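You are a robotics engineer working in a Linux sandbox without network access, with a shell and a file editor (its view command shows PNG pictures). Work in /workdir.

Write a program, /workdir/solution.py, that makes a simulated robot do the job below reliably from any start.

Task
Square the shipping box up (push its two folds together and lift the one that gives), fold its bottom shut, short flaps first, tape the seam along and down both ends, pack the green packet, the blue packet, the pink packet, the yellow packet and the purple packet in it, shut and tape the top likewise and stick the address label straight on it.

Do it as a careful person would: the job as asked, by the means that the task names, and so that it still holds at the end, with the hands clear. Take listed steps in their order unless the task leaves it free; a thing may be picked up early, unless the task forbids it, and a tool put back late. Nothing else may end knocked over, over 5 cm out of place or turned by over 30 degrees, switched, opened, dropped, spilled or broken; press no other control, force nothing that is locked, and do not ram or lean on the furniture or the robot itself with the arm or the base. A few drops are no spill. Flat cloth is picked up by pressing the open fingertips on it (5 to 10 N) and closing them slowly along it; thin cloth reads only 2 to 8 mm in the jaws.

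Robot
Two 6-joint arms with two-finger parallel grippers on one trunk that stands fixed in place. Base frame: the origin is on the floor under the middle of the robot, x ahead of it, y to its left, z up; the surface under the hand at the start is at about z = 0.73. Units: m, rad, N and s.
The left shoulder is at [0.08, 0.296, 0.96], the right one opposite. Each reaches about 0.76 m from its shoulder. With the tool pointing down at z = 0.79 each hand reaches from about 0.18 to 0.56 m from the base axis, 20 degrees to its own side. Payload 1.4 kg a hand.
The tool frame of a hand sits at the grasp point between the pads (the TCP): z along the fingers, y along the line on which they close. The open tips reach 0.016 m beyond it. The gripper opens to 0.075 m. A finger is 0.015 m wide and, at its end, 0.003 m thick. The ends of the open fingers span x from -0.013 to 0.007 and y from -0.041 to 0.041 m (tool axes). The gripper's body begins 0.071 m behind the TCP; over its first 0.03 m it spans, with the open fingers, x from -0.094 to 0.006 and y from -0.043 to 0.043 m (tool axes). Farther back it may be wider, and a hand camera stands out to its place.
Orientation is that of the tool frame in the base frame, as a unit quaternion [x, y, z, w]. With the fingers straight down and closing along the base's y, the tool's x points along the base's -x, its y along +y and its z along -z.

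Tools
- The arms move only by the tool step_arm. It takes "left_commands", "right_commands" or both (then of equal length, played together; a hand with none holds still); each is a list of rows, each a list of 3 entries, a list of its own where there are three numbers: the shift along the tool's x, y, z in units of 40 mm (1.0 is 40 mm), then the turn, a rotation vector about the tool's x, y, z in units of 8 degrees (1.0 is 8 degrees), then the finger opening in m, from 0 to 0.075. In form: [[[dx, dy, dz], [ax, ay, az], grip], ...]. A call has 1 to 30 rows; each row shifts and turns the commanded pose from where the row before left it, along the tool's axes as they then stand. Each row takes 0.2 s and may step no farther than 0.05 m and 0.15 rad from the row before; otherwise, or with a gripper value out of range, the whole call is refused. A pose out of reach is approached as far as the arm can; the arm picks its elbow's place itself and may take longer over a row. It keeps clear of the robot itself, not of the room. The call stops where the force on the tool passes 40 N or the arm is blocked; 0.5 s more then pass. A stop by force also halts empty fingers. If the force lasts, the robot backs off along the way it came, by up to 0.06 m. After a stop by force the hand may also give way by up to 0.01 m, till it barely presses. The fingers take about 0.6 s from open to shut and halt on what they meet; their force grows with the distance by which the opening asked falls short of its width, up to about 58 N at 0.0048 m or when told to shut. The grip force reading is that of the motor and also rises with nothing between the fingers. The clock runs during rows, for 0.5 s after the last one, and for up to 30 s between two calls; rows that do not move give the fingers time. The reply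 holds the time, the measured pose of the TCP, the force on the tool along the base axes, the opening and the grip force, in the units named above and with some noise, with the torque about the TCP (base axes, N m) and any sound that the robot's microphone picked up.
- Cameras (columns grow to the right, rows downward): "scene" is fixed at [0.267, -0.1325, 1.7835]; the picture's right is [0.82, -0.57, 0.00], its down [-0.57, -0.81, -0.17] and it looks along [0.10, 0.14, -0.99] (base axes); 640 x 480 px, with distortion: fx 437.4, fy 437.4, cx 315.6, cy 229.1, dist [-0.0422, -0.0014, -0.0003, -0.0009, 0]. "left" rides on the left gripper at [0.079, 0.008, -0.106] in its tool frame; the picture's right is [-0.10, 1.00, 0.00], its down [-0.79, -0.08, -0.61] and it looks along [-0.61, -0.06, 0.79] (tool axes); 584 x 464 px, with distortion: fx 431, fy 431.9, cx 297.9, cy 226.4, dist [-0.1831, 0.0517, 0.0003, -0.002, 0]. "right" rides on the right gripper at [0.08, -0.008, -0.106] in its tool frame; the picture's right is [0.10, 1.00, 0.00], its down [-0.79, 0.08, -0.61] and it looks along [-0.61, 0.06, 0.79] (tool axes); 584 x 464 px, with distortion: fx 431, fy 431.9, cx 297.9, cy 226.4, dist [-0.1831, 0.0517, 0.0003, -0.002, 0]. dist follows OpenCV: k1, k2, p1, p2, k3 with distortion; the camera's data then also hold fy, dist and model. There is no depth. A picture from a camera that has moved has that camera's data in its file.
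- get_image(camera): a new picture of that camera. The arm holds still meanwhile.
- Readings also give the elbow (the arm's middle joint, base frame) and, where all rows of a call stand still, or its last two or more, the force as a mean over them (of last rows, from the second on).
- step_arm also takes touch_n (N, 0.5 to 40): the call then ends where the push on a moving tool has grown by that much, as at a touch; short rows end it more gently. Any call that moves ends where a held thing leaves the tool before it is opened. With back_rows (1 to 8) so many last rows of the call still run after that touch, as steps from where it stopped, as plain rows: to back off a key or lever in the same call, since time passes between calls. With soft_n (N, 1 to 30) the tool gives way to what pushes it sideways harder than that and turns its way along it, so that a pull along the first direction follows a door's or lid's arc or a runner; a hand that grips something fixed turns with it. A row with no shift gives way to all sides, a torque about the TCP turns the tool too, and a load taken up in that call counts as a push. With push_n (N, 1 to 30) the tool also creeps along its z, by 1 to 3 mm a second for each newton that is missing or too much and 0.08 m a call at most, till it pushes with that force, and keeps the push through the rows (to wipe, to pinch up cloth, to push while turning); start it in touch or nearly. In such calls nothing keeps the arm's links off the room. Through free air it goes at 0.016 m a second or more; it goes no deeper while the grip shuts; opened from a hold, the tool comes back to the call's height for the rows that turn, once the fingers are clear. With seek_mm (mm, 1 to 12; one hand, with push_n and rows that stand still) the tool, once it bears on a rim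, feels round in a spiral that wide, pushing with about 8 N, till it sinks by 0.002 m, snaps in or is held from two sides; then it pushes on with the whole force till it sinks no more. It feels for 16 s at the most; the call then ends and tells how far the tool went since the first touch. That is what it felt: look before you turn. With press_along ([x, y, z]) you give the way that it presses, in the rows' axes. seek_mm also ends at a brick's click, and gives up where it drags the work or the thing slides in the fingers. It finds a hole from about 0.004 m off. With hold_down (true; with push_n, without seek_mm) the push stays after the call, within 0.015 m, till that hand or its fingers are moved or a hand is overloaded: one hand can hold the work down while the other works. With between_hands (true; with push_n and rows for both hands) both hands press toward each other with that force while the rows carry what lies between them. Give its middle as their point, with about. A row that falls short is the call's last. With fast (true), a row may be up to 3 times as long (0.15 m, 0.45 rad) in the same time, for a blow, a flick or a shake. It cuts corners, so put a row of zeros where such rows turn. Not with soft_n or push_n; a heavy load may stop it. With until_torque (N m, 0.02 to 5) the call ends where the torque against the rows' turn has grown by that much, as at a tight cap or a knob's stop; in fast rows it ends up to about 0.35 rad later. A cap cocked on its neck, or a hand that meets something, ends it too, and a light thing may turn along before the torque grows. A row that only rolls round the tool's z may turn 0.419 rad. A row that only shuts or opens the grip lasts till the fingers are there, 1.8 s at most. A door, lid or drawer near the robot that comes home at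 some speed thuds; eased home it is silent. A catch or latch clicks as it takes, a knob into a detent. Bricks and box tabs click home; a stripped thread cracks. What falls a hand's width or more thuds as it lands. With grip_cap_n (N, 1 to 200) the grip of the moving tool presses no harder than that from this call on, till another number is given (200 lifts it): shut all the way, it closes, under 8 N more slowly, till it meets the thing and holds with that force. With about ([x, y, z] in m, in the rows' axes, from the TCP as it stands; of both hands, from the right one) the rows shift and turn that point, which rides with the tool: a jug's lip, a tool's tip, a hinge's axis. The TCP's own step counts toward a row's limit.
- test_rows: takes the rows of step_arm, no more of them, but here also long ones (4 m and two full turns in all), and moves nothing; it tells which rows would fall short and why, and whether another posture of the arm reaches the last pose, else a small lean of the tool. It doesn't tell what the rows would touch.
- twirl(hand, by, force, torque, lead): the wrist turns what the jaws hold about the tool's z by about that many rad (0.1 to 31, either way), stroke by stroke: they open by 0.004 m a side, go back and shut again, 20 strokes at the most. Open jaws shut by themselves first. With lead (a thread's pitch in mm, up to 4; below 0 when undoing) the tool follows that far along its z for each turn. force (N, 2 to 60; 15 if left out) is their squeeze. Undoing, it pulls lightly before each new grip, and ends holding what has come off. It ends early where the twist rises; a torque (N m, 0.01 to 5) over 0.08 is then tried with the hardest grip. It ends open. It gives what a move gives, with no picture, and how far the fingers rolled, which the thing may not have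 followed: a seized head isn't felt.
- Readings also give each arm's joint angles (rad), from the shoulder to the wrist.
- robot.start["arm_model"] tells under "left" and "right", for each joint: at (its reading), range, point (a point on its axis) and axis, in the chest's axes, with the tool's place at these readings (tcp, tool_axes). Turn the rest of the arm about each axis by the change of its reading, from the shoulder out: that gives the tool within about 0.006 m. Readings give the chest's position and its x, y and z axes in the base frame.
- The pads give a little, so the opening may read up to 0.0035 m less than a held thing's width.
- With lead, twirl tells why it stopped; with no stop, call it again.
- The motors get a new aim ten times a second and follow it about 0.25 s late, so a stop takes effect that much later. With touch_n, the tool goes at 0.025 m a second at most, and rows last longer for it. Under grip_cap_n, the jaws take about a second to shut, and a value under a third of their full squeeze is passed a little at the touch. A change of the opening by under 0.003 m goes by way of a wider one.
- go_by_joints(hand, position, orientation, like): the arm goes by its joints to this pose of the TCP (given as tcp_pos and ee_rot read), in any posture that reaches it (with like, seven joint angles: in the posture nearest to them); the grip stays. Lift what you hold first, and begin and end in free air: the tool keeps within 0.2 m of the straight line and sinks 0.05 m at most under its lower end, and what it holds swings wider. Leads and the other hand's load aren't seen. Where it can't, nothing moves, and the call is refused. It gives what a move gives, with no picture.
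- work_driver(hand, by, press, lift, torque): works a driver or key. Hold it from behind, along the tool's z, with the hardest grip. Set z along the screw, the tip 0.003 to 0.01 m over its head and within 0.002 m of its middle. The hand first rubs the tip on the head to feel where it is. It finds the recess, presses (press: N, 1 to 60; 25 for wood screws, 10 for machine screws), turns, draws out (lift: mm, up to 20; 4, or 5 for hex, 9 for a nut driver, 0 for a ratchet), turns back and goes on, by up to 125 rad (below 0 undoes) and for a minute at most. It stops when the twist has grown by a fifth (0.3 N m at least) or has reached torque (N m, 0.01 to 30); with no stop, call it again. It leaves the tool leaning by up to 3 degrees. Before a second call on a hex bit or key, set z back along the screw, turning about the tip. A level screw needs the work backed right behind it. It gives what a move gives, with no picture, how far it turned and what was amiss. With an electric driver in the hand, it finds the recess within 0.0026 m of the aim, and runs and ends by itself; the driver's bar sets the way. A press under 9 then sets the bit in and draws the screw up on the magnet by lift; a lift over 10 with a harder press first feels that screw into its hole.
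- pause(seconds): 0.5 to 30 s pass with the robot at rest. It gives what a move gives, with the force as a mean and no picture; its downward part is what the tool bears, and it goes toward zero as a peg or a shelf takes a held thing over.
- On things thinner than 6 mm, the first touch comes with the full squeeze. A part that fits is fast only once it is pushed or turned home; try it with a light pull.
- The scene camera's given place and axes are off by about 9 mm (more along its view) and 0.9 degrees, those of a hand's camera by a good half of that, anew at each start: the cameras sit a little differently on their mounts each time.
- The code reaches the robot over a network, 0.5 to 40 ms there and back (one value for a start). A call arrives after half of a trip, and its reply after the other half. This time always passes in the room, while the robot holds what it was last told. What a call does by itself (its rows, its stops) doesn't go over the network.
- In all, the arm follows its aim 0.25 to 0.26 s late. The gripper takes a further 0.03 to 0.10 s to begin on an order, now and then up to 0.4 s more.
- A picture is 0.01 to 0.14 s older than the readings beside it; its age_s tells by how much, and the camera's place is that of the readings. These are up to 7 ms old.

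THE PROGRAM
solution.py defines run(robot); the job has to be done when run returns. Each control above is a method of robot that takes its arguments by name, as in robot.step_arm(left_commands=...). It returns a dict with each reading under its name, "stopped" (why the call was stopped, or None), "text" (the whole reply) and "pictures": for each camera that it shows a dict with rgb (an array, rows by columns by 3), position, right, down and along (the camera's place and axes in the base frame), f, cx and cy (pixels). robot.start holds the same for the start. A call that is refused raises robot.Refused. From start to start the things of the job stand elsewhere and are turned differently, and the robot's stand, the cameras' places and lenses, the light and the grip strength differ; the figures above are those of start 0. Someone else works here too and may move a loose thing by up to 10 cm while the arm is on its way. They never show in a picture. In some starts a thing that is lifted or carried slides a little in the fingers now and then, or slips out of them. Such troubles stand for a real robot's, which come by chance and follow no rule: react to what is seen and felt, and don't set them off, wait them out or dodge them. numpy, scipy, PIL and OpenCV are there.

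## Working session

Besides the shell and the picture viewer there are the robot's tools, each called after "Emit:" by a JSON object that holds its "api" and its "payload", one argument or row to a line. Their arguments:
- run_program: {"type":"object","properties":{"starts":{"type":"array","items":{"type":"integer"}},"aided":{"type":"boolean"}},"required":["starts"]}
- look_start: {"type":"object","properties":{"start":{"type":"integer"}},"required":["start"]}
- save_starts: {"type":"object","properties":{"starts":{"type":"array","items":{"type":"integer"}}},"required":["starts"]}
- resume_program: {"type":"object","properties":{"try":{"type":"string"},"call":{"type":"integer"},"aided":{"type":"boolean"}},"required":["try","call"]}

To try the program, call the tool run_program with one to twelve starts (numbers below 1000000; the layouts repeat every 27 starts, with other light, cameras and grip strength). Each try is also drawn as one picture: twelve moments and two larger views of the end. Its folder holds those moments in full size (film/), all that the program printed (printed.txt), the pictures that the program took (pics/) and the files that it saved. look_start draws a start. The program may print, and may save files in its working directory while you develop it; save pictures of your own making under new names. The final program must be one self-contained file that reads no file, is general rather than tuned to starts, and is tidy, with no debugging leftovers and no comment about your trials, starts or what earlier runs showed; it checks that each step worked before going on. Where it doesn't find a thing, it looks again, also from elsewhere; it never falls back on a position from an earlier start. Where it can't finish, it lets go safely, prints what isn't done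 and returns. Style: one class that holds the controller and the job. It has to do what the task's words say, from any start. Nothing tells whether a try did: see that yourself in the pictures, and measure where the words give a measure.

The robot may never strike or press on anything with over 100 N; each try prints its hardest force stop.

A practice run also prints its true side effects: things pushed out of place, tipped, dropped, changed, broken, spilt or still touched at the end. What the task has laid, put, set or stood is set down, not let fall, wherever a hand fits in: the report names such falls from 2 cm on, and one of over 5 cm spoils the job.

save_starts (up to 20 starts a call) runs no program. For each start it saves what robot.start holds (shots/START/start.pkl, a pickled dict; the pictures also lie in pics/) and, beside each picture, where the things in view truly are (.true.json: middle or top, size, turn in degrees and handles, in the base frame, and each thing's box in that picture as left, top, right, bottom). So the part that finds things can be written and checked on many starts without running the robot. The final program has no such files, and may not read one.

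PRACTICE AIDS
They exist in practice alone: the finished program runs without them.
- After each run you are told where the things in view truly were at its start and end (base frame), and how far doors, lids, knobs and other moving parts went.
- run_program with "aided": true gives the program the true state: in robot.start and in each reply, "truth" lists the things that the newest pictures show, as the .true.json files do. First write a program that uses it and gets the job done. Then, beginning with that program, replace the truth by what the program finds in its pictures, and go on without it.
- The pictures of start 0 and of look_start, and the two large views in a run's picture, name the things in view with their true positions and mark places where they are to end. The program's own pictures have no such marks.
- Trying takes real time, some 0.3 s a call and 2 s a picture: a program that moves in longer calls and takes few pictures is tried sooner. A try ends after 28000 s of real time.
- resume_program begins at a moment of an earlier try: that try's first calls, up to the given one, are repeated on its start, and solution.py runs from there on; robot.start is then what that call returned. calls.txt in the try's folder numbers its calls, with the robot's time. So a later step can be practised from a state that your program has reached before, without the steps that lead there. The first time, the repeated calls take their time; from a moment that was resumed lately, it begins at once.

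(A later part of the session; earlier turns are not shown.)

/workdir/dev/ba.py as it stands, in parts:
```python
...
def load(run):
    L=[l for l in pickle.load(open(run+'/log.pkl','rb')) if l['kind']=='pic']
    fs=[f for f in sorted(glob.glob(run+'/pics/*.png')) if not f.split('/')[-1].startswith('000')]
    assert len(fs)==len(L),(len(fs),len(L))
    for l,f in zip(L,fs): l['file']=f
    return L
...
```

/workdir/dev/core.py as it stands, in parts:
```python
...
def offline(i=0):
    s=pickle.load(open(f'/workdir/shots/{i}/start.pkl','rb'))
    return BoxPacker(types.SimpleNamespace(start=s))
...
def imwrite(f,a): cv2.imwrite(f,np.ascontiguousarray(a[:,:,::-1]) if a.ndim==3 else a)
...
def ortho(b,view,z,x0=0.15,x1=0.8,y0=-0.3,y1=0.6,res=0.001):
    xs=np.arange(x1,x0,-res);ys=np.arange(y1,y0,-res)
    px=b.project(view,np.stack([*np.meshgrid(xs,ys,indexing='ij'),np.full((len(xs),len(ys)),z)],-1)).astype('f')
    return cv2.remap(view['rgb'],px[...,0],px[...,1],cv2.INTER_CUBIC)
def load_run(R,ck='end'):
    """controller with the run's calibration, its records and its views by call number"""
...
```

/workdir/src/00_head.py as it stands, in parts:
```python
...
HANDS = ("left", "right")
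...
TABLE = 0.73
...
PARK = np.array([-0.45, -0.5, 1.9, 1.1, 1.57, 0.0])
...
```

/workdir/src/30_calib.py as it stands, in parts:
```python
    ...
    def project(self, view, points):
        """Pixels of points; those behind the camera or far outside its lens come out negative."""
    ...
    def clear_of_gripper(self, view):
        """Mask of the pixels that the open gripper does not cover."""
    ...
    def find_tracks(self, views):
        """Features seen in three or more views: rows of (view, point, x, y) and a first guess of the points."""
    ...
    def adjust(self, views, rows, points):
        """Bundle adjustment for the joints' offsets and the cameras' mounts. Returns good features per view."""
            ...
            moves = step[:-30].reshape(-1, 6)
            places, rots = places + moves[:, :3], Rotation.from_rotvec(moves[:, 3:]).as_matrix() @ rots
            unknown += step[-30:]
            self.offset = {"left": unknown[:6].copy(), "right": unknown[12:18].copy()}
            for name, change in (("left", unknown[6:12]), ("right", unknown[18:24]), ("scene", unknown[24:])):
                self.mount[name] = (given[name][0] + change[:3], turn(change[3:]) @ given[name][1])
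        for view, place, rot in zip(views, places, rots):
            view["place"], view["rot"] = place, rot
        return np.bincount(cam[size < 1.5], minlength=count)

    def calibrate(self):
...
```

Emit:
{"api": "run_program", "payload": {
  "starts": [27,28,32,34,37,42,47,48,52],
  "aided": true
}}

```text
start 27: the program ran to its end; ended at 55 s after 43 calls; force stops 0; side effects: none; picture: runs/052_start27/film.png
truly, at the start (base frame, m): shipping box middle [0.424, 0.229, 0.732], turned -87.0 degrees; green packet middle [0.629, 0.3, 0.746], turned 128.0 degrees; shipping box inside top [0.38, 0.227, 0.818], turned -87.0 degrees; blue packet middle [0.65, 0.191, 0.745], turned -1.0 degrees; pink packet middle [0.623, 0.09, 0.742], turned -56.0 degrees; yellow packet middle [0.648, -0.028, 0.744], turned 73.0 degrees; purple packet middle [0.332, -0.142, 0.742], turned -152.0 degrees; address label middle [0.465, -0.124, 0.805], turned -85.0 degrees; shipping box left bottom flap middle [0.333, 0.26, 0.739], turned to 0.0 degrees (shut 90.0, open 0.0); shipping box front bottom flap middle [0.331, 0.224, 0.732], turned to 0.0 degrees (shut 90.0, open 0.0); shipping box left wall middle [0.422, 0.264, 0.739], turned to 2.0 degrees (shut 90.0, open 0.0); shipping box back bottom flap middle [0.339, 0.055, 0.742], turned to 0.0 degrees (shut 90.0, open 0.0); shipping box left top flap middle [0.512, 0.269, 0.739], turned to 0.0 degrees (shut 90.0, open 0.0); shipping box front top flap middle [0.518, 0.234, 0.732], turned to 0.0 degrees (shut 90.0, open 0.0); shipping box back wall middle [0.433, 0.06, 0.742], turned to 178.0 degrees (shut 90.0, open 0.0); shipping box right wall middle [0.435, 0.024, 0.735], turned to 2.0 degrees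 (shut 90.0, open 0.0)
truly, at the end (base frame, m): shipping box middle [0.424, 0.229, 0.732], turned -87.0 degrees; green packet middle [0.629, 0.3, 0.746], turned 128.0 degrees; shipping box inside top [0.38, 0.227, 0.818], turned -87.0 degrees; blue packet middle [0.65, 0.191, 0.745], turned -1.0 degrees; pink packet middle [0.623, 0.09, 0.742], turned -56.0 degrees; yellow packet middle [0.648, -0.028, 0.744], turned 73.0 degrees; purple packet middle [0.332, -0.142, 0.742], turned -152.0 degrees; address label middle [0.465, -0.124, 0.805], turned -85.0 degrees; shipping box left bottom flap middle [0.333, 0.26, 0.739], turned to 0.0 degrees (shut 90.0, open 0.0); tub's lid middle [0.04, 0.698, 1.048], turned 90.0 degrees; shipping box front bottom flap middle [0.331, 0.224, 0.732], turned to 0.0 degrees (shut 90.0, open 0.0); shipping box left wall middle [0.422, 0.264, 0.739], turned to 2.0 degrees (shut 90.0, open 0.0); small tub middle [0.04, 0.698, 1.0], turned 90.0 degrees; red tape gun middle [0.457, 0.505, 0.759], turned 10.0 degrees; shipping box left top flap middle [0.512, 0.269, 0.739], turned to 0.0 degrees (shut 90.0, open 0.0); shipping box front top flap middle [0.518, 0.234, 0.732], turned to 0.0 degrees (shut 90.0, open 0.0)
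truly, parts that move: shipping box left bottom flap turns from 90 (shut) to 0 (open) degrees: 0 at the start, 0 to 0 on the way, 0 at the end; shipping box front bottom flap turns from 90 (shut) to 0 (open) degrees: 0 at the start, 0 to 0 on the way, 0 at the end; shipping box left wall turns from 90 (shut) to 0 (open) degrees: 2 at the start, 2 to 2 on the way, 2 at the end; shipping box back bottom flap turns from 90 (shut) to 0 (open) degrees: 0 at the start, 0 to 0 on the way, 0 at the end; shipping box left top flap turns from 90 (shut) to 0 (open) degrees: 0 at the start, 0 to 0 on the way, 0 at the end; shipping box front top flap turns from 90 (shut) to 0 (open) degrees: 0 at the start, 0 to 0 on the way, 0 at the end; shipping box back wall turns from 90 (shut) to 0 (open) degrees: 178 at the start, 178 to 178 on the way, 178 at the end; shipping box right wall turns from 90 (shut) to 0 (open) degrees: 2 at the start, 2 to 2 on the way, 2 at the end
clock 54.6

start 28: the program ran to its end; ended at 55 s after 43 calls; force stops 0; side effects: none; picture: runs/052_start28/film.png
truly, at the start (base frame, m): shipping box middle [0.365, 0.185, 0.732], turned -90.0 degrees; green packet middle [0.57, 0.216, 0.746], turned 122.0 degrees; shipping box inside top [0.32, 0.185, 0.818], turned -90.0 degrees; blue packet middle [0.581, 0.106, 0.745], turned -4.0 degrees; pink packet middle [0.605, 0.025, 0.742], turned -71.0 degrees; yellow packet middle [0.564, -0.117, 0.744], turned 83.0 degrees; purple packet middle [0.222, -0.171, 0.742], turned 108.0 degrees; address label middle [0.43, -0.2, 0.805], turned -90.0 degrees; shipping box left wall middle [0.365, 0.22, 0.739], turned to 2.0 degrees (shut 90.0, open 0.0); shipping box left bottom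 flap middle [0.275, 0.22, 0.739], turned to 0.0 degrees (shut 90.0, open 0.0); shipping box front bottom flap middle [0.271, 0.185, 0.732], turned to 0.0 degrees (shut 90.0, open 0.0); shipping box left top flap middle [0.455, 0.22, 0.739], turned to 0.0 degrees (shut 90.0, open 0.0); shipping box front top flap middle [0.459, 0.185, 0.732], turned to 0.0 degrees (shut 90.0, open 0.0); shipping box back wall middle [0.365, 0.015, 0.742], turned to 178.0 degrees (shut 90.0, open 0.0); shipping box back bottom flap middle [0.271, 0.015, 0.742], turned to 0.0 degrees (shut 90.0, open 0.0); shipping box back top flap middle [0.459, 0.015, 0.742], turned to 0.0 degrees (shut 90.0, open 0.0)
truly, at the end (base frame, m): shipping box middle [0.365, 0.185, 0.732], turned -90.0 degrees; green packet middle [0.57, 0.216, 0.746], turned 122.0 degrees; shipping box inside top [0.32, 0.185, 0.818], turned -90.0 degrees; blue packet middle [0.581, 0.106, 0.745], turned -4.0 degrees; pink packet middle [0.605, 0.025, 0.742], turned -71.0 degrees; yellow packet middle [0.564, -0.117, 0.744], turned 83.0 degrees; purple packet middle [0.222, -0.171, 0.742], turned 108.0 degrees; address label middle [0.43, -0.2, 0.805], turned -90.0 degrees; red tape gun middle [0.424, 0.409, 0.759], turned 10.0 degrees; shipping box left bottom flap middle [0.275, 0.22, 0.739], turned to 0.0 degrees (shut 90.0, open 0.0); shipping box left wall middle [0.365, 0.22, 0.739], turned to 2.0 degrees (shut 90.0, open 0.0); tub's lid middle [-0.01, 0.648, 1.048], turned 90.0 degrees; small tub middle [-0.01, 0.648, 1.0], turned 90.0 degrees; shipping box front bottom flap middle [0.271, 0.185, 0.732], turned to 0.0 degrees (shut 90.0, open 0.0); shipping box left top flap middle [0.455, 0.22, 0.739], turned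 to 0.0 degrees (shut 90.0, open 0.0); label feeder middle [0.456, -0.2, 0.767], turned -90.0 degrees
truly, parts that move: shipping box left wall turns from 90 (shut) to 0 (open) degrees: 2 at the start, 2 to 2 on the way, 2 at the end; shipping box left bottom flap turns from 90 (shut) to 0 (open) degrees: 0 at the start, 0 to 0 on the way, 0 at the end; shipping box front bottom flap turns from 90 (shut) to 0 (open) degrees: 0 at the start, 0 to 0 on the way, 0 at the end; shipping box left top flap turns from 90 (shut) to 0 (open) degrees: 0 at the start, 0 to 0 on the way, 0 at the end; shipping box front top flap turns from 90 (shut) to 0 (open) degrees: 0 at the start, 0 to 0 on the way, 0 at the end; shipping box back wall turns from 90 (shut) to 0 (open) degrees: 178 at the start, 178 to 178 on the way, 178 at the end; shipping box back bottom flap turns from 90 (shut) to 0 (open) degrees: 0 at the start, 0 to 0 on the way, 0 at the end; shipping box back top flap turns from 90 (shut) to 0 (open) degrees: 0 at the start, 0 to 0 on the way, 0 at the end
clock 54.7

start 32: the program ran to its end; ended at 56 s after 43 calls; force stops 0; side effects: none; picture: runs/052_start32/film.png
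truly, at the start (base frame, m): shipping box middle [0.365, 0.284, 0.732], turned -92.0 degrees; green packet middle [0.569, 0.377, 0.746], turned -91.0 degrees; shipping box inside top [0.32, 0.285, 0.818], turned -92.0 degrees; blue packet middle [0.578, 0.259, 0.745], turned -104.0 degrees; pink packet middle [0.561, 0.163, 0.742], turned 22.0 degrees; yellow packet middle [0.583, 0.019, 0.744], turned -36.0 degrees; purple packet middle [0.284, -0.057, 0.742], turned 39.0 degrees; address label middle [0.413, -0.099, 0.805], turned -90.0 degrees; red rag middle [0.455, -0.538, 0.747]; shipping box left bottom flap middle [0.276, 0.322, 0.739], turned to 0.0 degrees (shut 90.0, open 0.0); shipping box left wall middle [0.366, 0.319, 0.739], turned to 2.0 degrees (shut 90.0, open 0.0); shipping box front bottom flap middle [0.271, 0.287, 0.732], turned to 0.0 degrees (shut 90.0, open 0.0); white rag tray middle [0.585, -0.535, 0.742], turned -90.0 degrees; shipping box left top flap middle [0.456, 0.316, 0.739], turned to 0.0 degrees (shut 90.0, open 0.0); shipping box front top flap middle [0.459, 0.281, 0.732], turned to 0.0 degrees (shut 90.0, open 0.0); label feeder middle [0.439, -0.098, 0.767], turned -90.0 degrees
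truly, at the end (base frame, m): green packet middle [0.569, 0.377, 0.746], turned -91.0 degrees; shipping box inside top [0.32, 0.285, 0.818], turned -92.0 degrees; blue packet middle [0.578, 0.259, 0.745], turned -104.0 degrees; pink packet middle [0.561, 0.163, 0.742], turned 22.0 degrees; yellow packet middle [0.583, 0.019, 0.744], turned -36.0 degrees; purple packet middle [0.284, -0.057, 0.742], turned 39.0 degrees; address label middle [0.413, -0.099, 0.805], turned -90.0 degrees; shipping box left bottom flap middle [0.276, 0.322, 0.739], turned to 0.0 degrees (shut 90.0, open 0.0); shipping box left wall middle [0.366, 0.319, 0.739], turned to 2.0 degrees (shut 90.0, open 0.0); shipping box front bottom flap middle [0.271, 0.287, 0.732], turned to 0.0 degrees (shut 90.0, open 0.0); shipping box left top flap middle [0.456, 0.316, 0.739], turned to 0.0 degrees (shut 90.0, open 0.0); red rag middle [0.455, -0.538, 0.747]; shipping box front top flap middle [0.459, 0.281, 0.732], turned to 0.0 degrees (shut 90.0, open 0.0); red tape gun middle [0.466, 0.553, 0.759], turned 23.0 degrees; shipping box back bottom flap middle [0.266, 0.117, 0.742], turned to 0.0 degrees (shut 90.0, open 0.0); shipping box back wall middle [0.36, 0.114, 0.742], turned to 178.0 degrees (shut 90.0, open 0.0)
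truly, parts that move: shipping box left bottom flap turns from 90 (shut) to 0 (open) degrees: 0 at the start, 0 to 0 on the way, 0 at the end; shipping box left wall turns from 90 (shut) to 0 (open) degrees: 2 at the start, 2 to 2 on the way, 2 at the end; shipping box front bottom flap turns from 90 (shut) to 0 (open) degrees: 0 at the start, 0 to 0 on the way, 0 at the end; shipping box left top flap turns from 90 (shut) to 0 (open) degrees: 0 at the start, 0 to 0 on the way, 0 at the end; shipping box front top flap turns from 90 (shut) to 0 (open) degrees: 0 at the start, 0 to 0 on the way, 0 at the end; shipping box back bottom flap turns from 90 (shut) to 0 (open) degrees: 0 at the start, 0 to 0 on the way, 0 at the end; shipping box back top flap turns from 90 (shut) to 0 (open) degrees: 0 at the start, 0 to 0 on the way, 0 at the end; shipping box back wall turns from 90 (shut) to 0 (open) degrees: 178 at the start, 178 to 178 on the way, 178 at the end
clock 55.9

start 34: the program ran to its end; ended at 55 s after 43 calls; force stops 0; side effects: none; picture: runs/052_start34/film.png
truly, at the start (base frame, m): green packet middle [0.548, 0.239, 0.746], turned -90.0 degrees; shipping box inside top [0.24, 0.185, 0.818], turned -83.0 degrees; blue packet middle [0.507, 0.136, 0.745], turned 24.0 degrees; pink packet middle [0.536, 0.002, 0.742], turned -68.0 degrees; yellow packet middle [0.542, -0.089, 0.744], turned 175.0 degrees; purple packet middle [0.22, -0.175, 0.742], turned -158.0 degrees; address label middle [0.372, -0.186, 0.805], turned -72.0 degrees; shipping box left top flap middle [0.37, 0.236, 0.739], turned to 0.0 degrees (shut 90.0, open 0.0); shipping box left wall middle [0.28, 0.225, 0.739], turned to 2.0 degrees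 (shut 90.0, open 0.0); shipping box front top flap middle [0.378, 0.202, 0.732], turned to 0.0 degrees (shut 90.0, open 0.0); shipping box back wall middle [0.305, 0.022, 0.742], turned to 178.0 degrees (shut 90.0, open 0.0); shipping box back bottom flap middle [0.212, 0.01, 0.742], turned to 0.0 degrees (shut 90.0, open 0.0); label feeder middle [0.397, -0.178, 0.767], turned -72.0 degrees; shipping box left bottom flap middle [0.191, 0.214, 0.739], turned to 0.0 degrees (shut 90.0, open 0.0); shipping box back top flap middle [0.398, 0.033, 0.742], turned to 0.0 degrees (shut 90.0, open 0.0); shipping box front bottom flap middle [0.191, 0.179, 0.732], turned to 0.0 degrees (shut 90.0, open 0.0)
truly, at the end (base frame, m): green packet middle [0.548, 0.239, 0.746], turned -90.0 degrees; shipping box inside top [0.24, 0.185, 0.818], turned -83.0 degrees; blue packet middle [0.507, 0.136, 0.745], turned 24.0 degrees; pink packet middle [0.536, 0.002, 0.742], turned -68.0 degrees; yellow packet middle [0.542, -0.089, 0.744], turned 175.0 degrees; purple packet middle [0.22, -0.175, 0.742], turned -158.0 degrees; address label middle [0.372, -0.186, 0.805], turned -72.0 degrees; shipping box left wall middle [0.28, 0.225, 0.739], turned to 2.0 degrees (shut 90.0, open 0.0); shipping box left top flap middle [0.37, 0.236, 0.739], turned to 0.0 degrees (shut 90.0, open 0.0); shipping box left bottom flap middle [0.191, 0.214, 0.739], turned to 0.0 degrees (shut 90.0, open 0.0); label feeder middle [0.397, -0.178, 0.767], turned -72.0 degrees; red tape gun middle [0.496, 0.427, 0.759], turned 10.0 degrees; shipping box front top flap middle [0.378, 0.202, 0.732], turned to 0.0 degrees (shut 90.0, open 0.0); shipping box front bottom flap middle [0.191, 0.179, 0.732],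 turned to 0.0 degrees (shut 90.0, open 0.0); tub's lid middle [-0.06, 0.648, 1.048], turned 90.0 degrees; small tub middle [-0.06, 0.648, 1.0], turned 90.0 degrees
truly, parts that move: shipping box left top flap turns from 90 (shut) to 0 (open) degrees: 0 at the start, 0 to 0 on the way, 0 at the end; shipping box left wall turns from 90 (shut) to 0 (open) degrees: 2 at the start, 2 to 2 on the way, 2 at the end; shipping box front top flap turns from 90 (shut) to 0 (open) degrees: 0 at the start, 0 to 0 on the way, 0 at the end; shipping box back wall turns from 90 (shut) to 0 (open) degrees: 178 at the start, 178 to 178 on the way, 178 at the end; shipping box back bottom flap turns from 90 (shut) to 0 (open) degrees: 0 at the start, 0 to 0 on the way, 0 at the end; shipping box left bottom flap turns from 90 (shut) to 0 (open) degrees: 0 at the start, 0 to 0 on the way, 0 at the end; shipping box back top flap turns from 90 (shut) to 0 (open) degrees: 0 at the start, 0 to 0 on the way, 0 at the end; shipping box front bottom flap turns from 90 (shut) to 0 (open) degrees: 0 at the start, 0 to 0 on the way, 0 at the end
clock 55.1

start 37: the program ran to its end; ended at 55 s after 43 calls; force stops 0; side effects: none; picture: runs/052_start37/film.png
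truly, at the start (base frame, m): shipping box middle [0.448, 0.154, 0.732], turned -89.0 degrees; green packet middle [0.727, 0.265, 0.746], turned 171.0 degrees; shipping box inside top [0.403, 0.153, 0.818], turned -89.0 degrees; blue packet middle [0.646, 0.144, 0.745], turned 86.0 degrees; pink packet middle [0.761, -0.198, 0.742], turned 50.0 degrees; yellow packet middle [0.658, -0.012, 0.744], turned -122.0 degrees; purple packet middle [0.479, -0.19, 0.742], turned -159.0 degrees; address label middle [0.579, -0.197, 0.805], turned -87.0 degrees; shipping box left bottom flap middle [0.357, 0.187, 0.739], turned to 0.0 degrees (shut 90.0, open 0.0); shipping box front bottom flap middle [0.354, 0.152, 0.732], turned to 0.0 degrees (shut 90.0, open 0.0); shipping box left wall middle [0.447, 0.189, 0.739], turned to 2.0 degrees (shut 90.0, open 0.0); shipping box left top flap middle [0.537, 0.19, 0.739], turned to 0.0 degrees (shut 90.0, open 0.0); shipping box front top flap middle [0.542, 0.155, 0.732], turned to 0.0 degrees (shut 90.0, open 0.0); shipping box back bottom flap middle [0.357, -0.018, 0.742], turned to 0.0 degrees (shut 90.0, open 0.0); shipping box back wall middle [0.451, -0.016, 0.742], turned to 178.0 degrees (shut 90.0, open 0.0); shipping box right bottom flap middle [0.362, -0.053, 0.735], turned to -0.0 degrees (shut 90.0, open 0.0)
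truly, at the end (base frame, m): shipping box middle [0.448, 0.154, 0.732], turned -89.0 degrees; green packet middle [0.727, 0.265, 0.746], turned 171.0 degrees; shipping box inside top [0.403, 0.153, 0.818], turned -89.0 degrees; blue packet middle [0.646, 0.144, 0.745], turned 86.0 degrees; pink packet middle [0.761, -0.198, 0.742], turned 50.0 degrees; yellow packet middle [0.658, -0.012, 0.744], turned -122.0 degrees; purple packet middle [0.479, -0.19, 0.742], turned -159.0 degrees; address label middle [0.579, -0.197, 0.805], turned -87.0 degrees; small tub middle [0.14, 0.648, 1.0], turned 90.0 degrees; shipping box left bottom flap middle [0.357, 0.187, 0.739], turned to 0.0 degrees (shut 90.0, open 0.0); shipping box front bottom flap middle [0.354, 0.152, 0.732], turned to 0.0 degrees (shut 90.0, open 0.0); red tape gun middle [0.527, 0.449, 0.759], turned 6.0 degrees; shipping box left wall middle [0.447, 0.189, 0.739], turned to 2.0 degrees (shut 90.0, open 0.0)
truly, parts that move: shipping box left bottom flap turns from 90 (shut) to 0 (open) degrees: 0 at the start, 0 to 0 on the way, 0 at the end; shipping box front bottom flap turns from 90 (shut) to 0 (open) degrees: 0 at the start, 0 to 0 on the way, 0 at the end; shipping box left wall turns from 90 (shut) to 0 (open) degrees: 2 at the start, 2 to 2 on the way, 2 at the end; shipping box left top flap turns from 90 (shut) to 0 (open) degrees: 0 at the start, 0 to 0 on the way, 0 at the end; shipping box front top flap turns from 90 (shut) to 0 (open) degrees: 0 at the start, 0 to 0 on the way, 0 at the end; shipping box back bottom flap turns from 90 (shut) to 0 (open) degrees: 0 at the start, 0 to 0 on the way, 0 at the end; shipping box back wall turns from 90 (shut) to 0 (open) degrees: 178 at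 the start, 178 to 178 on the way, 178 at the end; shipping box right bottom flap turns from 90 (shut) to 0 (open) degrees: -0 at the start, -0 to -0 on the way, -0 at the end
clock 54.7

start 42: the program ran to its end; ended at 55 s after 43 calls; force stops 0; side effects: none; picture: runs/052_start42/film.png
truly, at the start (base frame, m): shipping box middle [0.42, 0.203, 0.732], turned -99.0 degrees; green packet middle [0.635, 0.269, 0.746], turned 25.0 degrees; shipping box inside top [0.376, 0.209, 0.818], turned -99.0 degrees; blue packet middle [0.629, 0.129, 0.745], turned 30.0 degrees; pink packet middle [0.591, 0.007, 0.742], turned 114.0 degrees; yellow packet middle [0.634, -0.101, 0.744], turned 44.0 degrees; purple packet middle [0.354, -0.127, 0.742], turned 68.0 degrees; address label middle [0.475, -0.186, 0.805], turned -85.0 degrees; shipping box left bottom flap middle [0.336, 0.251, 0.739], turned to 0.0 degrees (shut 90.0, open 0.0); shipping box front bottom flap middle [0.327, 0.216, 0.732], turned to 0.0 degrees (shut 90.0, open 0.0); shipping box left wall middle [0.425, 0.237, 0.739], turned to 2.0 degrees (shut 90.0, open 0.0); shipping box back bottom flap middle [0.302, 0.048, 0.742], turned to 0.0 degrees (shut 90.0, open 0.0); shipping box left top flap middle [0.514, 0.224, 0.739], turned to 0.0 degrees (shut 90.0, open 0.0); shipping box back wall middle [0.395, 0.034, 0.742], turned to 178.0 degrees (shut 90.0, open 0.0); shipping box front top flap middle [0.513, 0.189, 0.732], turned to 0.0 degrees (shut 90.0, open 0.0); shipping box right wall middle [0.39, 0.0, 0.735], turned to 2.0 degrees (shut 90.0, open 0.0)
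truly, at the end (base frame, m): shipping box middle [0.42, 0.203, 0.732], turned -99.0 degrees; green packet middle [0.635, 0.269, 0.746], turned 25.0 degrees; shipping box inside top [0.376, 0.209, 0.818], turned -99.0 degrees; blue packet middle [0.629, 0.129, 0.745], turned 30.0 degrees; pink packet middle [0.591, 0.007, 0.742], turned 114.0 degrees; yellow packet middle [0.634, -0.101, 0.744], turned 44.0 degrees; purple packet middle [0.354, -0.127, 0.742], turned 68.0 degrees; address label middle [0.475, -0.186, 0.805], turned -85.0 degrees; shipping box left bottom flap middle [0.336, 0.251, 0.739], turned to 0.0 degrees (shut 90.0, open 0.0); red tape gun middle [0.457, 0.44, 0.759], turned 0.0 degrees; shipping box front bottom flap middle [0.327, 0.216, 0.732], turned to 0.0 degrees (shut 90.0, open 0.0); shipping box left wall middle [0.425, 0.237, 0.739], turned to 2.0 degrees (shut 90.0, open 0.0); shipping box left top flap middle [0.514, 0.224, 0.739], turned to 0.0 degrees (shut 90.0, open 0.0)
truly, parts that move: shipping box left bottom flap turns from 90 (shut) to 0 (open) degrees: 0 at the start, 0 to 0 on the way, 0 at the end; shipping box front bottom flap turns from 90 (shut) to 0 (open) degrees: 0 at the start, 0 to 0 on the way, 0 at the end; shipping box left wall turns from 90 (shut) to 0 (open) degrees: 2 at the start, 2 to 2 on the way, 2 at the end; shipping box back bottom flap turns from 90 (shut) to 0 (open) degrees: 0 at the start, 0 to 0 on the way, 0 at the end; shipping box left top flap turns from 90 (shut) to 0 (open) degrees: 0 at the start, 0 to 0 on the way, 0 at the end; shipping box back wall turns from 90 (shut) to 0 (open) degrees: 178 at the start, 178 to 178 on the way, 178 at the end; shipping box front top flap turns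 from 90 (shut) to 0 (open) degrees: 0 at the start, 0 to 0 on the way, 0 at the end; shipping box right wall turns from 90 (shut) to 0 (open) degrees: 2 at the start, 2 to 2 on the way, 2 at the end
clock 54.8

start 47: the program ran to its end; ended at 55 s after 43 calls; force stops 0; side effects: none; picture: runs/052_start47/film.png
truly, at the start (base frame, m): shipping box middle [0.465, 0.235, 0.732], turned -90.0 degrees; green packet middle [0.691, 0.31, 0.746], turned -61.0 degrees; shipping box inside top [0.42, 0.235, 0.818], turned -90.0 degrees; blue packet middle [0.679, 0.186, 0.745], turned -24.0 degrees; pink packet middle [0.657, 0.088, 0.742], turned -86.0 degrees; yellow packet middle [0.694, -0.023, 0.744], turned -129.0 degrees; purple packet middle [0.368, -0.111, 0.742], turned -108.0 degrees; address label middle [0.53, -0.15, 0.805], turned -90.0 degrees; shipping box left bottom flap middle [0.375, 0.27, 0.739], turned to 0.0 degrees (shut 90.0, open 0.0); shipping box front bottom flap middle [0.371, 0.235, 0.732], turned to 0.0 degrees (shut 90.0, open 0.0); red rag middle [0.555, -0.588, 0.747]; shipping box left wall middle [0.465, 0.27, 0.739], turned to 2.0 degrees (shut 90.0, open 0.0); shipping box back bottom flap middle [0.371, 0.065, 0.742], turned to 0.0 degrees (shut 90.0, open 0.0); label feeder middle [0.556, -0.15, 0.767], turned -90.0 degrees; shipping box back wall middle [0.465, 0.065, 0.742], turned to 178.0 degrees (shut 90.0, open 0.0); shipping box left top flap middle [0.555, 0.27, 0.739], turned to 0.0 degrees (shut 90.0, open 0.0)
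truly, at the end (base frame, m): shipping box middle [0.465, 0.235, 0.732], turned -90.0 degrees; green packet middle [0.691, 0.31, 0.746], turned -61.0 degrees; shipping box inside top [0.42, 0.235, 0.818], turned -90.0 degrees; blue packet middle [0.679, 0.186, 0.745], turned -24.0 degrees; pink packet middle [0.657, 0.088, 0.742], turned -86.0 degrees; yellow packet middle [0.694, -0.023, 0.744], turned -129.0 degrees; purple packet middle [0.368, -0.111, 0.742], turned -108.0 degrees; address label middle [0.53, -0.15, 0.805], turned -90.0 degrees; shipping box left bottom flap middle [0.375, 0.27, 0.739], turned to 0.0 degrees (shut 90.0, open 0.0); shipping box front bottom flap middle [0.371, 0.235, 0.732], turned to 0.0 degrees (shut 90.0, open 0.0); shipping box left wall middle [0.465, 0.27, 0.739], turned to 2.0 degrees (shut 90.0, open 0.0); red tape gun middle [0.524, 0.459, 0.759], turned 10.0 degrees
truly, parts that move: shipping box left bottom flap turns from 90 (shut) to 0 (open) degrees: 0 at the start, 0 to 0 on the way, 0 at the end; shipping box front bottom flap turns from 90 (shut) to 0 (open) degrees: 0 at the start, 0 to 0 on the way, 0 at the end; shipping box left wall turns from 90 (shut) to 0 (open) degrees: 2 at the start, 2 to 2 on the way, 2 at the end; shipping box back bottom flap turns from 90 (shut) to 0 (open) degrees: 0 at the start, 0 to 0 on the way, 0 at the end; shipping box back wall turns from 90 (shut) to 0 (open) degrees: 178 at the start, 178 to 178 on the way, 178 at the end; shipping box left top flap turns from 90 (shut) to 0 (open) degrees: 0 at the start, 0 to 0 on the way, 0 at the end; shipping box front top flap turns from 90 (shut) to 0 (open) degrees: 0 at the start, 0 to 0 on the way, 0 at the end; shipping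 box back top flap turns from 90 (shut) to 0 (open) degrees: 0 at the start, 0 to 0 on the way, 0 at the end
clock 55.0

start 48: the program ran to its end; ended at 54 s after 43 calls; force stops 0; side effects: none; picture: runs/052_start48/film.png
truly, at the start (base frame, m): shipping box middle [0.371, 0.285, 0.732], turned -90.0 degrees; green packet middle [0.58, 0.377, 0.746], turned -16.0 degrees; shipping box inside top [0.326, 0.285, 0.818], turned -90.0 degrees; blue packet middle [0.568, 0.235, 0.745], turned 173.0 degrees; pink packet middle [0.6, 0.14, 0.742], turned -133.0 degrees; yellow packet middle [0.485, -0.073, 0.744], turned 112.0 degrees; purple packet middle [0.245, -0.098, 0.742], turned 101.0 degrees; address label middle [0.339, -0.076, 0.805], turned -89.0 degrees; shipping box left bottom flap middle [0.28, 0.32, 0.739], turned to 0.0 degrees (shut 90.0, open 0.0); shipping box front bottom flap middle [0.277, 0.285, 0.732], turned to 0.0 degrees (shut 90.0, open 0.0); shipping box left wall middle [0.37, 0.32, 0.739], turned to 2.0 degrees (shut 90.0, open 0.0); shipping box back bottom flap middle [0.277, 0.115, 0.742], turned to 0.0 degrees (shut 90.0, open 0.0); shipping box left top flap middle [0.46, 0.321, 0.739], turned to 0.0 degrees (shut 90.0, open 0.0); shipping box back wall middle [0.371, 0.115, 0.742], turned to 178.0 degrees (shut 90.0, open 0.0); red rag middle [0.455, -0.538, 0.747]; shipping box front top flap middle [0.464, 0.286, 0.732], turned to 0.0 degrees (shut 90.0, open 0.0)
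truly, at the end (base frame, m): shipping box middle [0.371, 0.285, 0.732], turned -90.0 degrees; green packet middle [0.58, 0.377, 0.746], turned -16.0 degrees; shipping box inside top [0.326, 0.285, 0.818], turned -90.0 degrees; blue packet middle [0.568, 0.235, 0.745], turned 173.0 degrees; pink packet middle [0.6, 0.14, 0.742], turned -133.0 degrees; yellow packet middle [0.485, -0.073, 0.744], turned 112.0 degrees; purple packet middle [0.245, -0.098, 0.742], turned 101.0 degrees; address label middle [0.339, -0.076, 0.805], turned -89.0 degrees; shipping box left bottom flap middle [0.28, 0.32, 0.739], turned to 0.0 degrees (shut 90.0, open 0.0); shipping box left wall middle [0.37, 0.32, 0.739], turned to 2.0 degrees (shut 90.0, open 0.0); shipping box front bottom flap middle [0.277, 0.285, 0.732], turned to 0.0 degrees (shut 90.0, open 0.0); red tape gun middle [0.41, 0.532, 0.759], turned 15.0 degrees; shipping box left top flap middle [0.46, 0.321, 0.739], turned to 0.0 degrees (shut 90.0, open 0.0); red rag middle [0.455, -0.538, 0.747]; shipping box front top flap middle [0.464, 0.286, 0.732], turned to 0.0 degrees (shut 90.0, open 0.0); shipping box back bottom flap middle [0.277, 0.115, 0.742], turned to 0.0 degrees (shut 90.0, open 0.0)
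truly, parts that move: shipping box left bottom flap turns from 90 (shut) to 0 (open) degrees: 0 at the start, 0 to 0 on the way, 0 at the end; shipping box front bottom flap turns from 90 (shut) to 0 (open) degrees: 0 at the start, 0 to 0 on the way, 0 at the end; shipping box left wall turns from 90 (shut) to 0 (open) degrees: 2 at the start, 2 to 2 on the way, 2 at the end; shipping box back bottom flap turns from 90 (shut) to 0 (open) degrees: 0 at the start, 0 to 0 on the way, 0 at the end; shipping box left top flap turns from 90 (shut) to 0 (open) degrees: 0 at the start, 0 to 0 on the way, 0 at the end; shipping box back wall turns from 90 (shut) to 0 (open) degrees: 178 at the start, 178 to 178 on the way, 178 at the end; shipping box front top flap turns from 90 (shut) to 0 (open) degrees: 0 at the start, 0 to 0 on the way, 0 at the end; shipping box back top flap turns from 90 (shut) to 0 (open) degrees: 0 at the start, 0 to 0 on the way, 0 at the end
clock 54.0

start 52: the program ran to its end; ended at 55 s after 43 calls; force stops 0; side effects: none; picture: runs/052_start52/film.png
truly, at the start (base frame, m): green packet middle [0.609, 0.263, 0.746], turned -98.0 degrees; shipping box inside top [0.321, 0.179, 0.818], turned -74.0 degrees; blue packet middle [0.646, 0.142, 0.745], turned -87.0 degrees; pink packet middle [0.639, 0.046, 0.742], turned -15.0 degrees; yellow packet middle [0.631, -0.15, 0.744], turned -139.0 degrees; purple packet middle [0.35, -0.196, 0.742], turned -110.0 degrees; address label middle [0.458, -0.169, 0.805], turned -91.0 degrees; shipping box left wall middle [0.354, 0.226, 0.739], turned to 2.0 degrees (shut 90.0, open 0.0); shipping box left bottom flap middle [0.268, 0.2, 0.739], turned to 0.0 degrees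 (shut 90.0, open 0.0); red rag middle [0.505, -0.638, 0.747]; shipping box front bottom flap middle [0.274, 0.166, 0.732], turned to 0.0 degrees (shut 90.0, open 0.0); shipping box left top flap middle [0.44, 0.251, 0.739], turned to 0.0 degrees (shut 90.0, open 0.0); shipping box front top flap middle [0.454, 0.219, 0.732], turned to 0.0 degrees (shut 90.0, open 0.0); label feeder middle [0.484, -0.169, 0.767], turned -91.0 degrees; shipping box back wall middle [0.412, 0.029, 0.742], turned to 178.0 degrees (shut 90.0, open 0.0); shipping box back bottom flap middle [0.322, 0.003, 0.742], turned to 0.0 degrees (shut 90.0, open 0.0)
truly, at the end (base frame, m): green packet middle [0.609, 0.263, 0.746], turned -98.0 degrees; shipping box inside top [0.321, 0.179, 0.818], turned -74.0 degrees; blue packet middle [0.646, 0.142, 0.745], turned -87.0 degrees; pink packet middle [0.639, 0.046, 0.742], turned -15.0 degrees; yellow packet middle [0.631, -0.15, 0.744], turned -139.0 degrees; purple packet middle [0.35, -0.196, 0.742], turned -110.0 degrees; address label middle [0.458, -0.169, 0.805], turned -91.0 degrees; tub's lid middle [0.04, 0.648, 1.048], turned 90.0 degrees; shipping box left wall middle [0.354, 0.226, 0.739], turned to 2.0 degrees (shut 90.0, open 0.0); shipping box left bottom flap middle [0.268, 0.2, 0.739], turned to 0.0 degrees (shut 90.0, open 0.0); shipping box left top flap middle [0.44, 0.251, 0.739], turned to 0.0 degrees (shut 90.0, open 0.0); shipping box front bottom flap middle [0.274, 0.166, 0.732], turned to 0.0 degrees (shut 90.0, open 0.0); red tape gun middle [0.53, 0.443, 0.759], turned 17.0 degrees; label feeder middle [0.484, -0.169, 0.767], turned -91.0 degrees; shipping box front top flap middle [0.454, 0.219, 0.732], turned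 to 0.0 degrees (shut 90.0, open 0.0)
truly, parts that move: shipping box left wall turns from 90 (shut) to 0 (open) degrees: 2 at the start, 2 to 2 on the way, 2 at the end; shipping box left bottom flap turns from 90 (shut) to 0 (open) degrees: 0 at the start, 0 to 0 on the way, 0 at the end; shipping box front bottom flap turns from 90 (shut) to 0 (open) degrees: 0 at the start, 0 to 0 on the way, 0 at the end; shipping box left top flap turns from 90 (shut) to 0 (open) degrees: 0 at the start, 0 to 0 on the way, 0 at the end; shipping box front top flap turns from 90 (shut) to 0 (open) degrees: 0 at the start, 0 to 0 on the way, 0 at the end; shipping box back wall turns from 90 (shut) to 0 (open) degrees: 178 at the start, 178 to 178 on the way, 178 at the end; shipping box back bottom flap turns from 90 (shut) to 0 (open) degrees: 0 at the start, 0 to 0 on the way, 0 at the end; shipping box back top flap turns from 90 (shut) to 0 (open) degrees: 0 at the start, 0 to 0 on the way, 0 at the end
clock 54.9
```

```bash
cd /workdir; python3 - <<'E'
import re
s=open('src/30_calib.py').read()
s=s.replace("        return np.bincount(cam[size < 1.5], minlength=count)\n","        return points[np.bincount(pt[size < 1.5], minlength=len(points)) > 2], np.bincount(cam[size < 1.5], minlength=count)\n")
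open('src/30_calib.py','w').write(s)
E
cat > dev/tours.py <<'E'
exec(open('/workdir/dev/core.py').read())
import time,os
def raw_tour(R):
    ck='toured' if os.path.exists(R+'/ck_toured.pkl') else 'end'
    st=int(R.split('start')[-1]); b,rec,V=load_run(R,ck)
    T={}
    for v in V.values(): T.update(v['truth'])
    views=[{k:v[k] for k in('name','rgb','place','rot','q','n')} for v in V.values()]
    if views[-1]['name']=='scene': views=views[:-1]
    return b,views,T,rec
if __name__=='__main__':
  for R in sys.argv[1:]:
    b,views,T,rec=raw_tour(R); t=time.time()
    rows,pts=b.find_tracks(views); t1=time.time(); pts,good=b.adjust(views,rows,pts)
    print(R,'%.0f %.0f s'%(t1-t,time.time()-t1),len(pts),good,flush=True)
    pickle.dump(dict(offset=b.offset,mount=b.mount,lens=b.lens,base=b.base,views=views,T=T,points=pts),open('/workdir/dev/tour%s.pkl'%R.split('start')[-1],'wb'))
E
export OMP_NUM_THREADS=1 OPENBLAS_NUM_THREADS=1; python3 dev/tours.py runs/052_start{27,28,32,34,37} > /tmp/a.txt & python3 dev/tours.py runs/052_start{42,47,48,52} ; wait; cat /tmp/a.txt
```

```text
runs/052_start42 11 1 s 207 [63  0 44 40 17 23 53 79 34 65 40 59 63 53  2 20 43 36 63 25]
runs/052_start47 13 1 s 249 [72  0 79 89 28 11 34 69 30 73 62 63 75 58 20 27 52 40 76 36]
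runs/052_start48 7 0 s 285 [ 71   0  77 125  89  30  78  88  90 119  61  25  44  50  28  29  49  15  48  27]
runs/052_start52 8 0 s 199 [ 49   0  36  57  43  24  38  63  21 100  35  68  79  44   8  19  26  21  28  29]
runs/052_start27 16 1 s 415 [ 89   0  72  89  44  36  71 140  43 155  59 137 161  92  26  66  72  79 124  81]
runs/052_start28 15 0 s 386 [127   0  50  36  23  46  43  78  25  94  37 106 164 153  18  89  96 118 116  96]
runs/052_start32 9 0 s 379 [ 66   1  96 108  80  17  75  93  69 127  76  73 115  92  37  54 106  79 112  70]
runs/052_start34 12 0 s 275 [ 82   0  43  28  25  41  80 132  35  92  59  80  95  58  15  56  39  66 105  68]
runs/052_start37 6 0 s 240 [79  0 61 42 15 13 31 53 40 61 52 88 92 66  8 27 35 37 81 67]
```

```bash
cd /workdir; cat >> dev/core.py <<'E'
def tour(n):
    d=pickle.load(open(f'/workdir/dev/tour{n}.pkl','rb')); b=offline(0); b.offset,b.mount,b.lens,b.base=d['offset'],d['mount'],d['lens'],d['base']
    for h in HANDS: b.aim[h]=b.goal[h]=PARK.copy(); b.state[h+'_joint angles']=np.insert(PARK,2,0)
    return b,d['views'],d['T'],d['points']
TOURS=(27,28,32,34,37,42,47,48,52)
def tile(ims,cols):
    h=max(i.shape[0] for i in ims); w=max(i.shape[1] for i in ims); W=np.zeros((h*-(-len(ims)//cols),w*cols,3),'u1')
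    for k,i in enumerate(ims): W[k//cols*h:k//cols*h+i.shape[0],k%cols*w:k%cols*w+i.shape[1]]=i if i.ndim==3 else i[...,None]
    return W
E
cat > dev/t_a.py <<'E'
exec(open('/workdir/dev/core.py').read())
ims=[]
for n in TOURS:
    b,V,T,P=tour(n); im=ortho(b,V[0],0.73,0.05,0.95,-0.45,0.85,0.002); im=(255*(im/255)**0.7).astype('u1')
    for p in P:
        col=(0,255,0) if p[2]<0.737 else (255,0,0) if p[2]<0.75 else (0,0,255)
        cv2.circle(im,(int((0.85-p[1])/0.002),int((0.95-p[0])/0.002)),2,col,-1)
    ims.append(im)
imwrite('/workdir/v/a.png',tile(ims,3))
E
python3 dev/t_a.py
```

```text
(no output)
```

View /workdir/v/a.png

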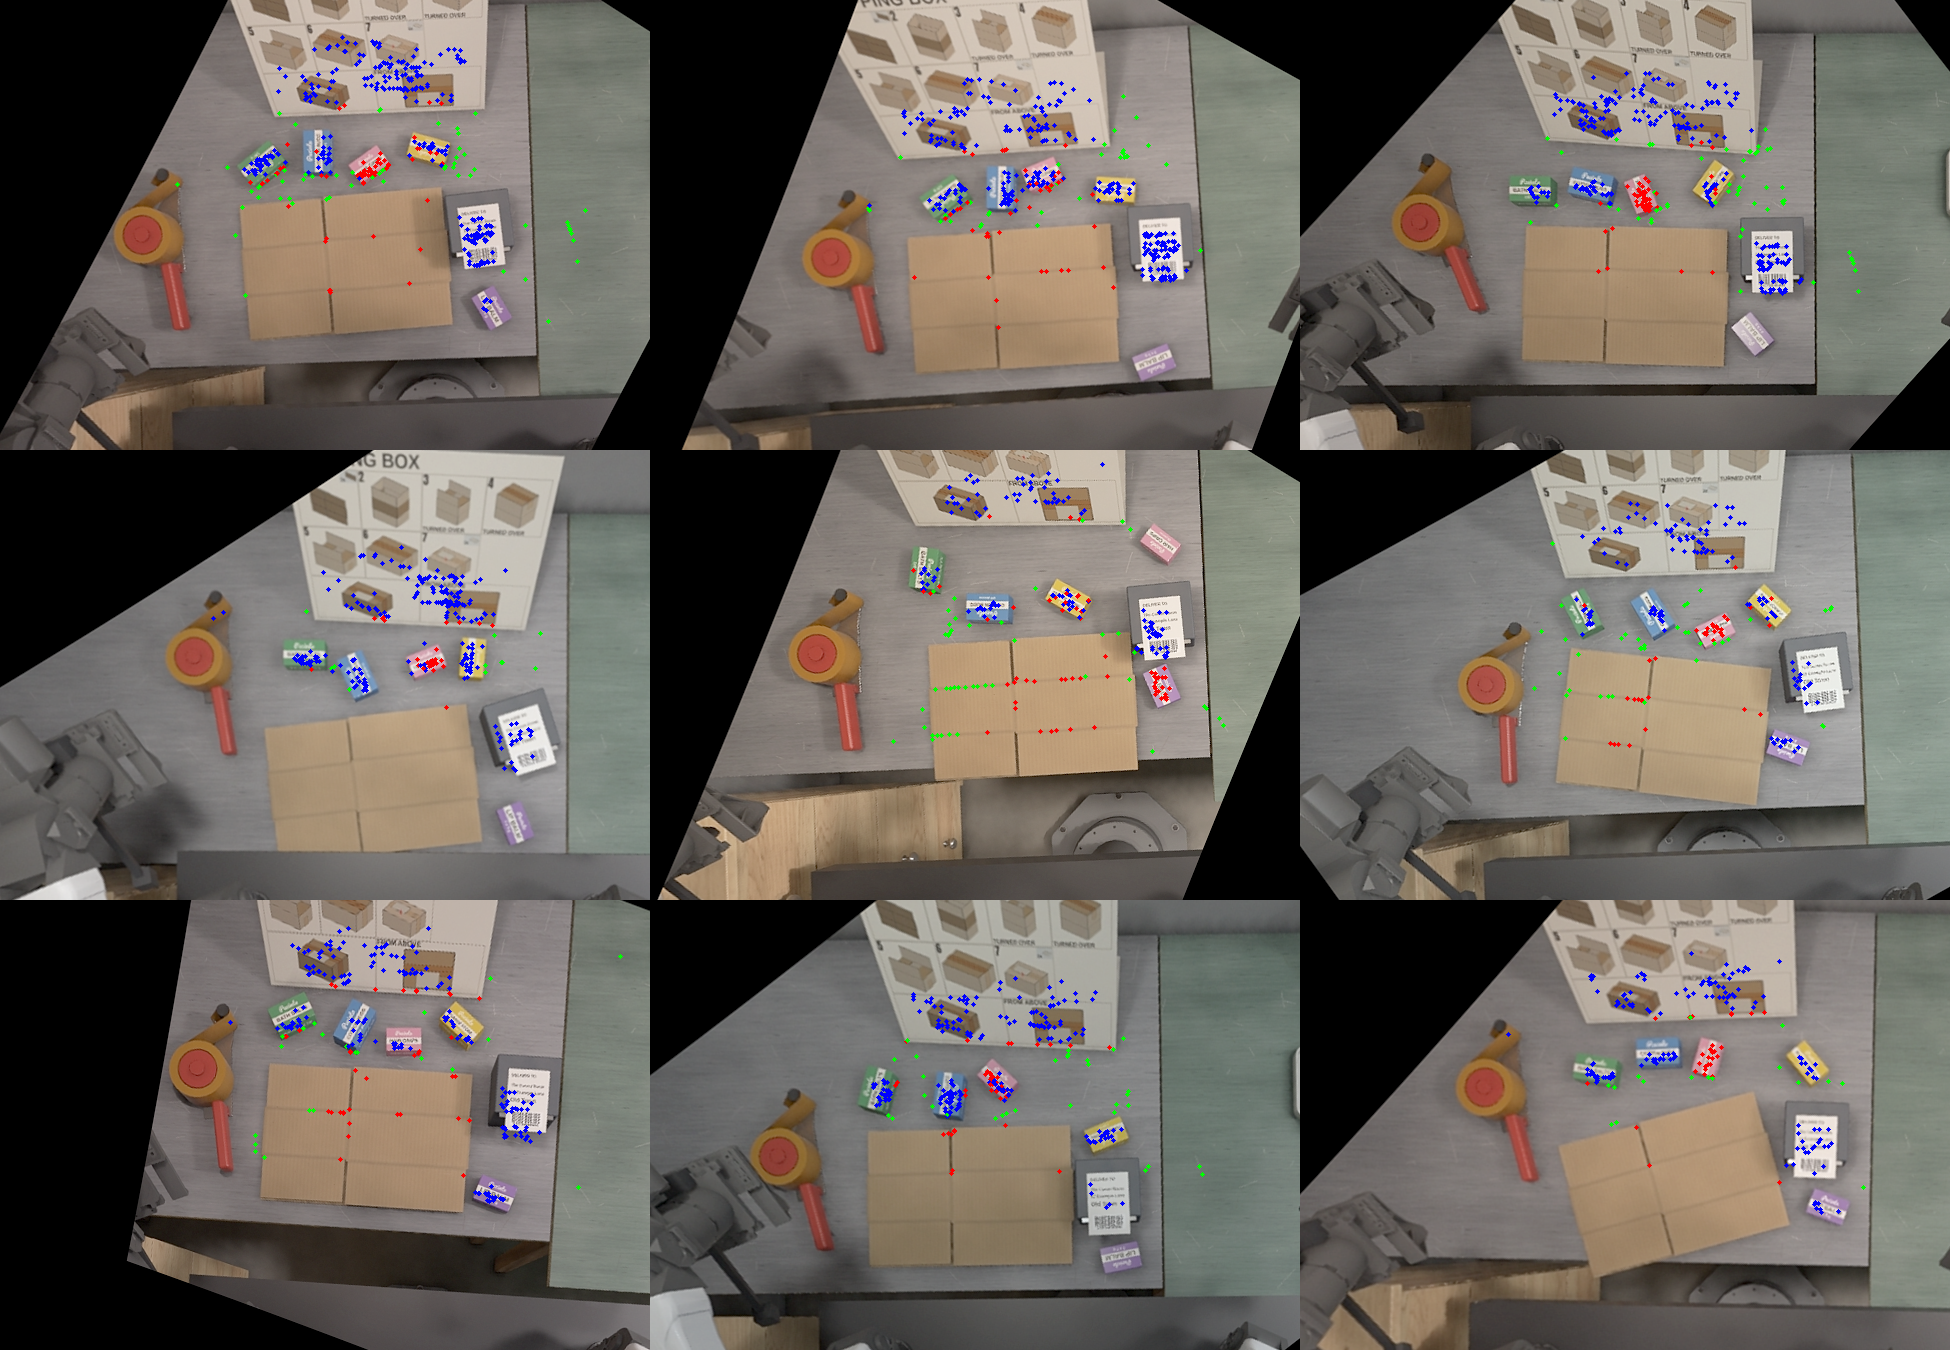

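```bash
cd /workdir; cat > dev/t_a.py <<'E'
exec(open('/workdir/dev/core.py').read())
def chroma(rgb):
    l=np.log(cv2.GaussianBlur(rgb.astype('f'),(0,0),0.7)+5); return np.stack([l[...,0]-l[...,1],l[...,2]-l[...,1]],-1)
def cast(b,v):
    g=np.stack([*np.meshgrid(np.arange(0.28,0.72,0.005),np.arange(-0.25,0.6,0.005)),np.full((170,88),TABLE)],-1).reshape(-1,3)
    px=b.project(v,g).round().astype(int); h,w=v['rgb'].shape[:2]; ok=(px[:,0]>=0)&(px[:,0]<w)&(px[:,1]>=0)&(px[:,1]<h); px=px[ok]
    px=px[b.clear_of_gripper(v)[px[:,1],px[:,0]]>0]
    return chroma(v['rgb'])[px[:,1],px[:,0]],v['rgb'][px[:,1],px[:,0]]
ims=[]
for n in TOURS:
    b,V,T,P=tour(n); row=[]
    for name in('scene','left','right'):
        C,G=(np.vstack(x) for x in zip(*[cast(b,v) for v in V if v['name']==name]))
        H=np.histogram2d(C[:,0],C[:,1],bins=50,range=[[-.25,.25]]*2)[0]; H=cv2.GaussianBlur(H,(0,0),1.5); i,k=np.unravel_index(H.argmax(),H.shape); c=np.array([i,k])*0.01-0.245
        near=np.linalg.norm(C-c,axis=1)<0.04; row.append((c.round(2),int(np.median(G[near]))))
        im=np.zeros((400,400,3),'u1'); px=np.clip(((C-c)*170+[170,260]).astype(int),0,399); im[px[:,1],px[:,0]]=np.clip(G*1.4,0,255)
        for a in np.arange(-1,1.5,0.25): 
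            im[:,min(399,int(170+a*170))]|=40; im[min(399,int(260+a*170))]|=40
        if n in(27,32,37,48,52): ims.append(im)
    print(n,row)
imwrite('/workdir/v/a.png',tile(ims[0::3]+ims[1::3]+ims[2::3],5))
E
python3 dev/t_a.py
```

```text
27 [(array([ 0.1 , -0.02]), 97), (array([0.04, 0.02]), 97), (array([0.02, 0.03]), 107)]
28 [(array([ 0.09, -0.04]), 101), (array([ 0.03, -0.02]), 95), (array([ 0.05, -0.05]), 100)]
32 [(array([ 0.05, -0.04]), 92), (array([ 0.04, -0.02]), 91), (array([ 0.11, -0.06]), 99)]
34 [(array([ 0.03, -0.01]), 100), (array([ 0.04, -0.02]), 84), (array([ 0.06, -0.04]), 98)]
37 [(array([ 0.09, -0.06]), 107), (array([ 0.02, -0.01]), 99), (array([ 0.09, -0.04]), 99)]
42 [(array([ 0.01, -0.01]), 105), (array([ 0.06, -0.01]), 118), (array([ 0.08, -0.01]), 108)]
47 [(array([ 0.09, -0.01]), 90), (array([0.06, 0.01]), 83), (array([0.08, 0.02]), 102)]
48 [(array([-0.01,  0.01]), 86), (array([ 0.08, -0.02]), 107), (array([ 0.02, -0.01]), 99)]
52 [(array([ 0.08, -0.02]), 94), (array([ 0.06, -0.01]), 81), (array([ 0.05, -0.01]), 96)]
```

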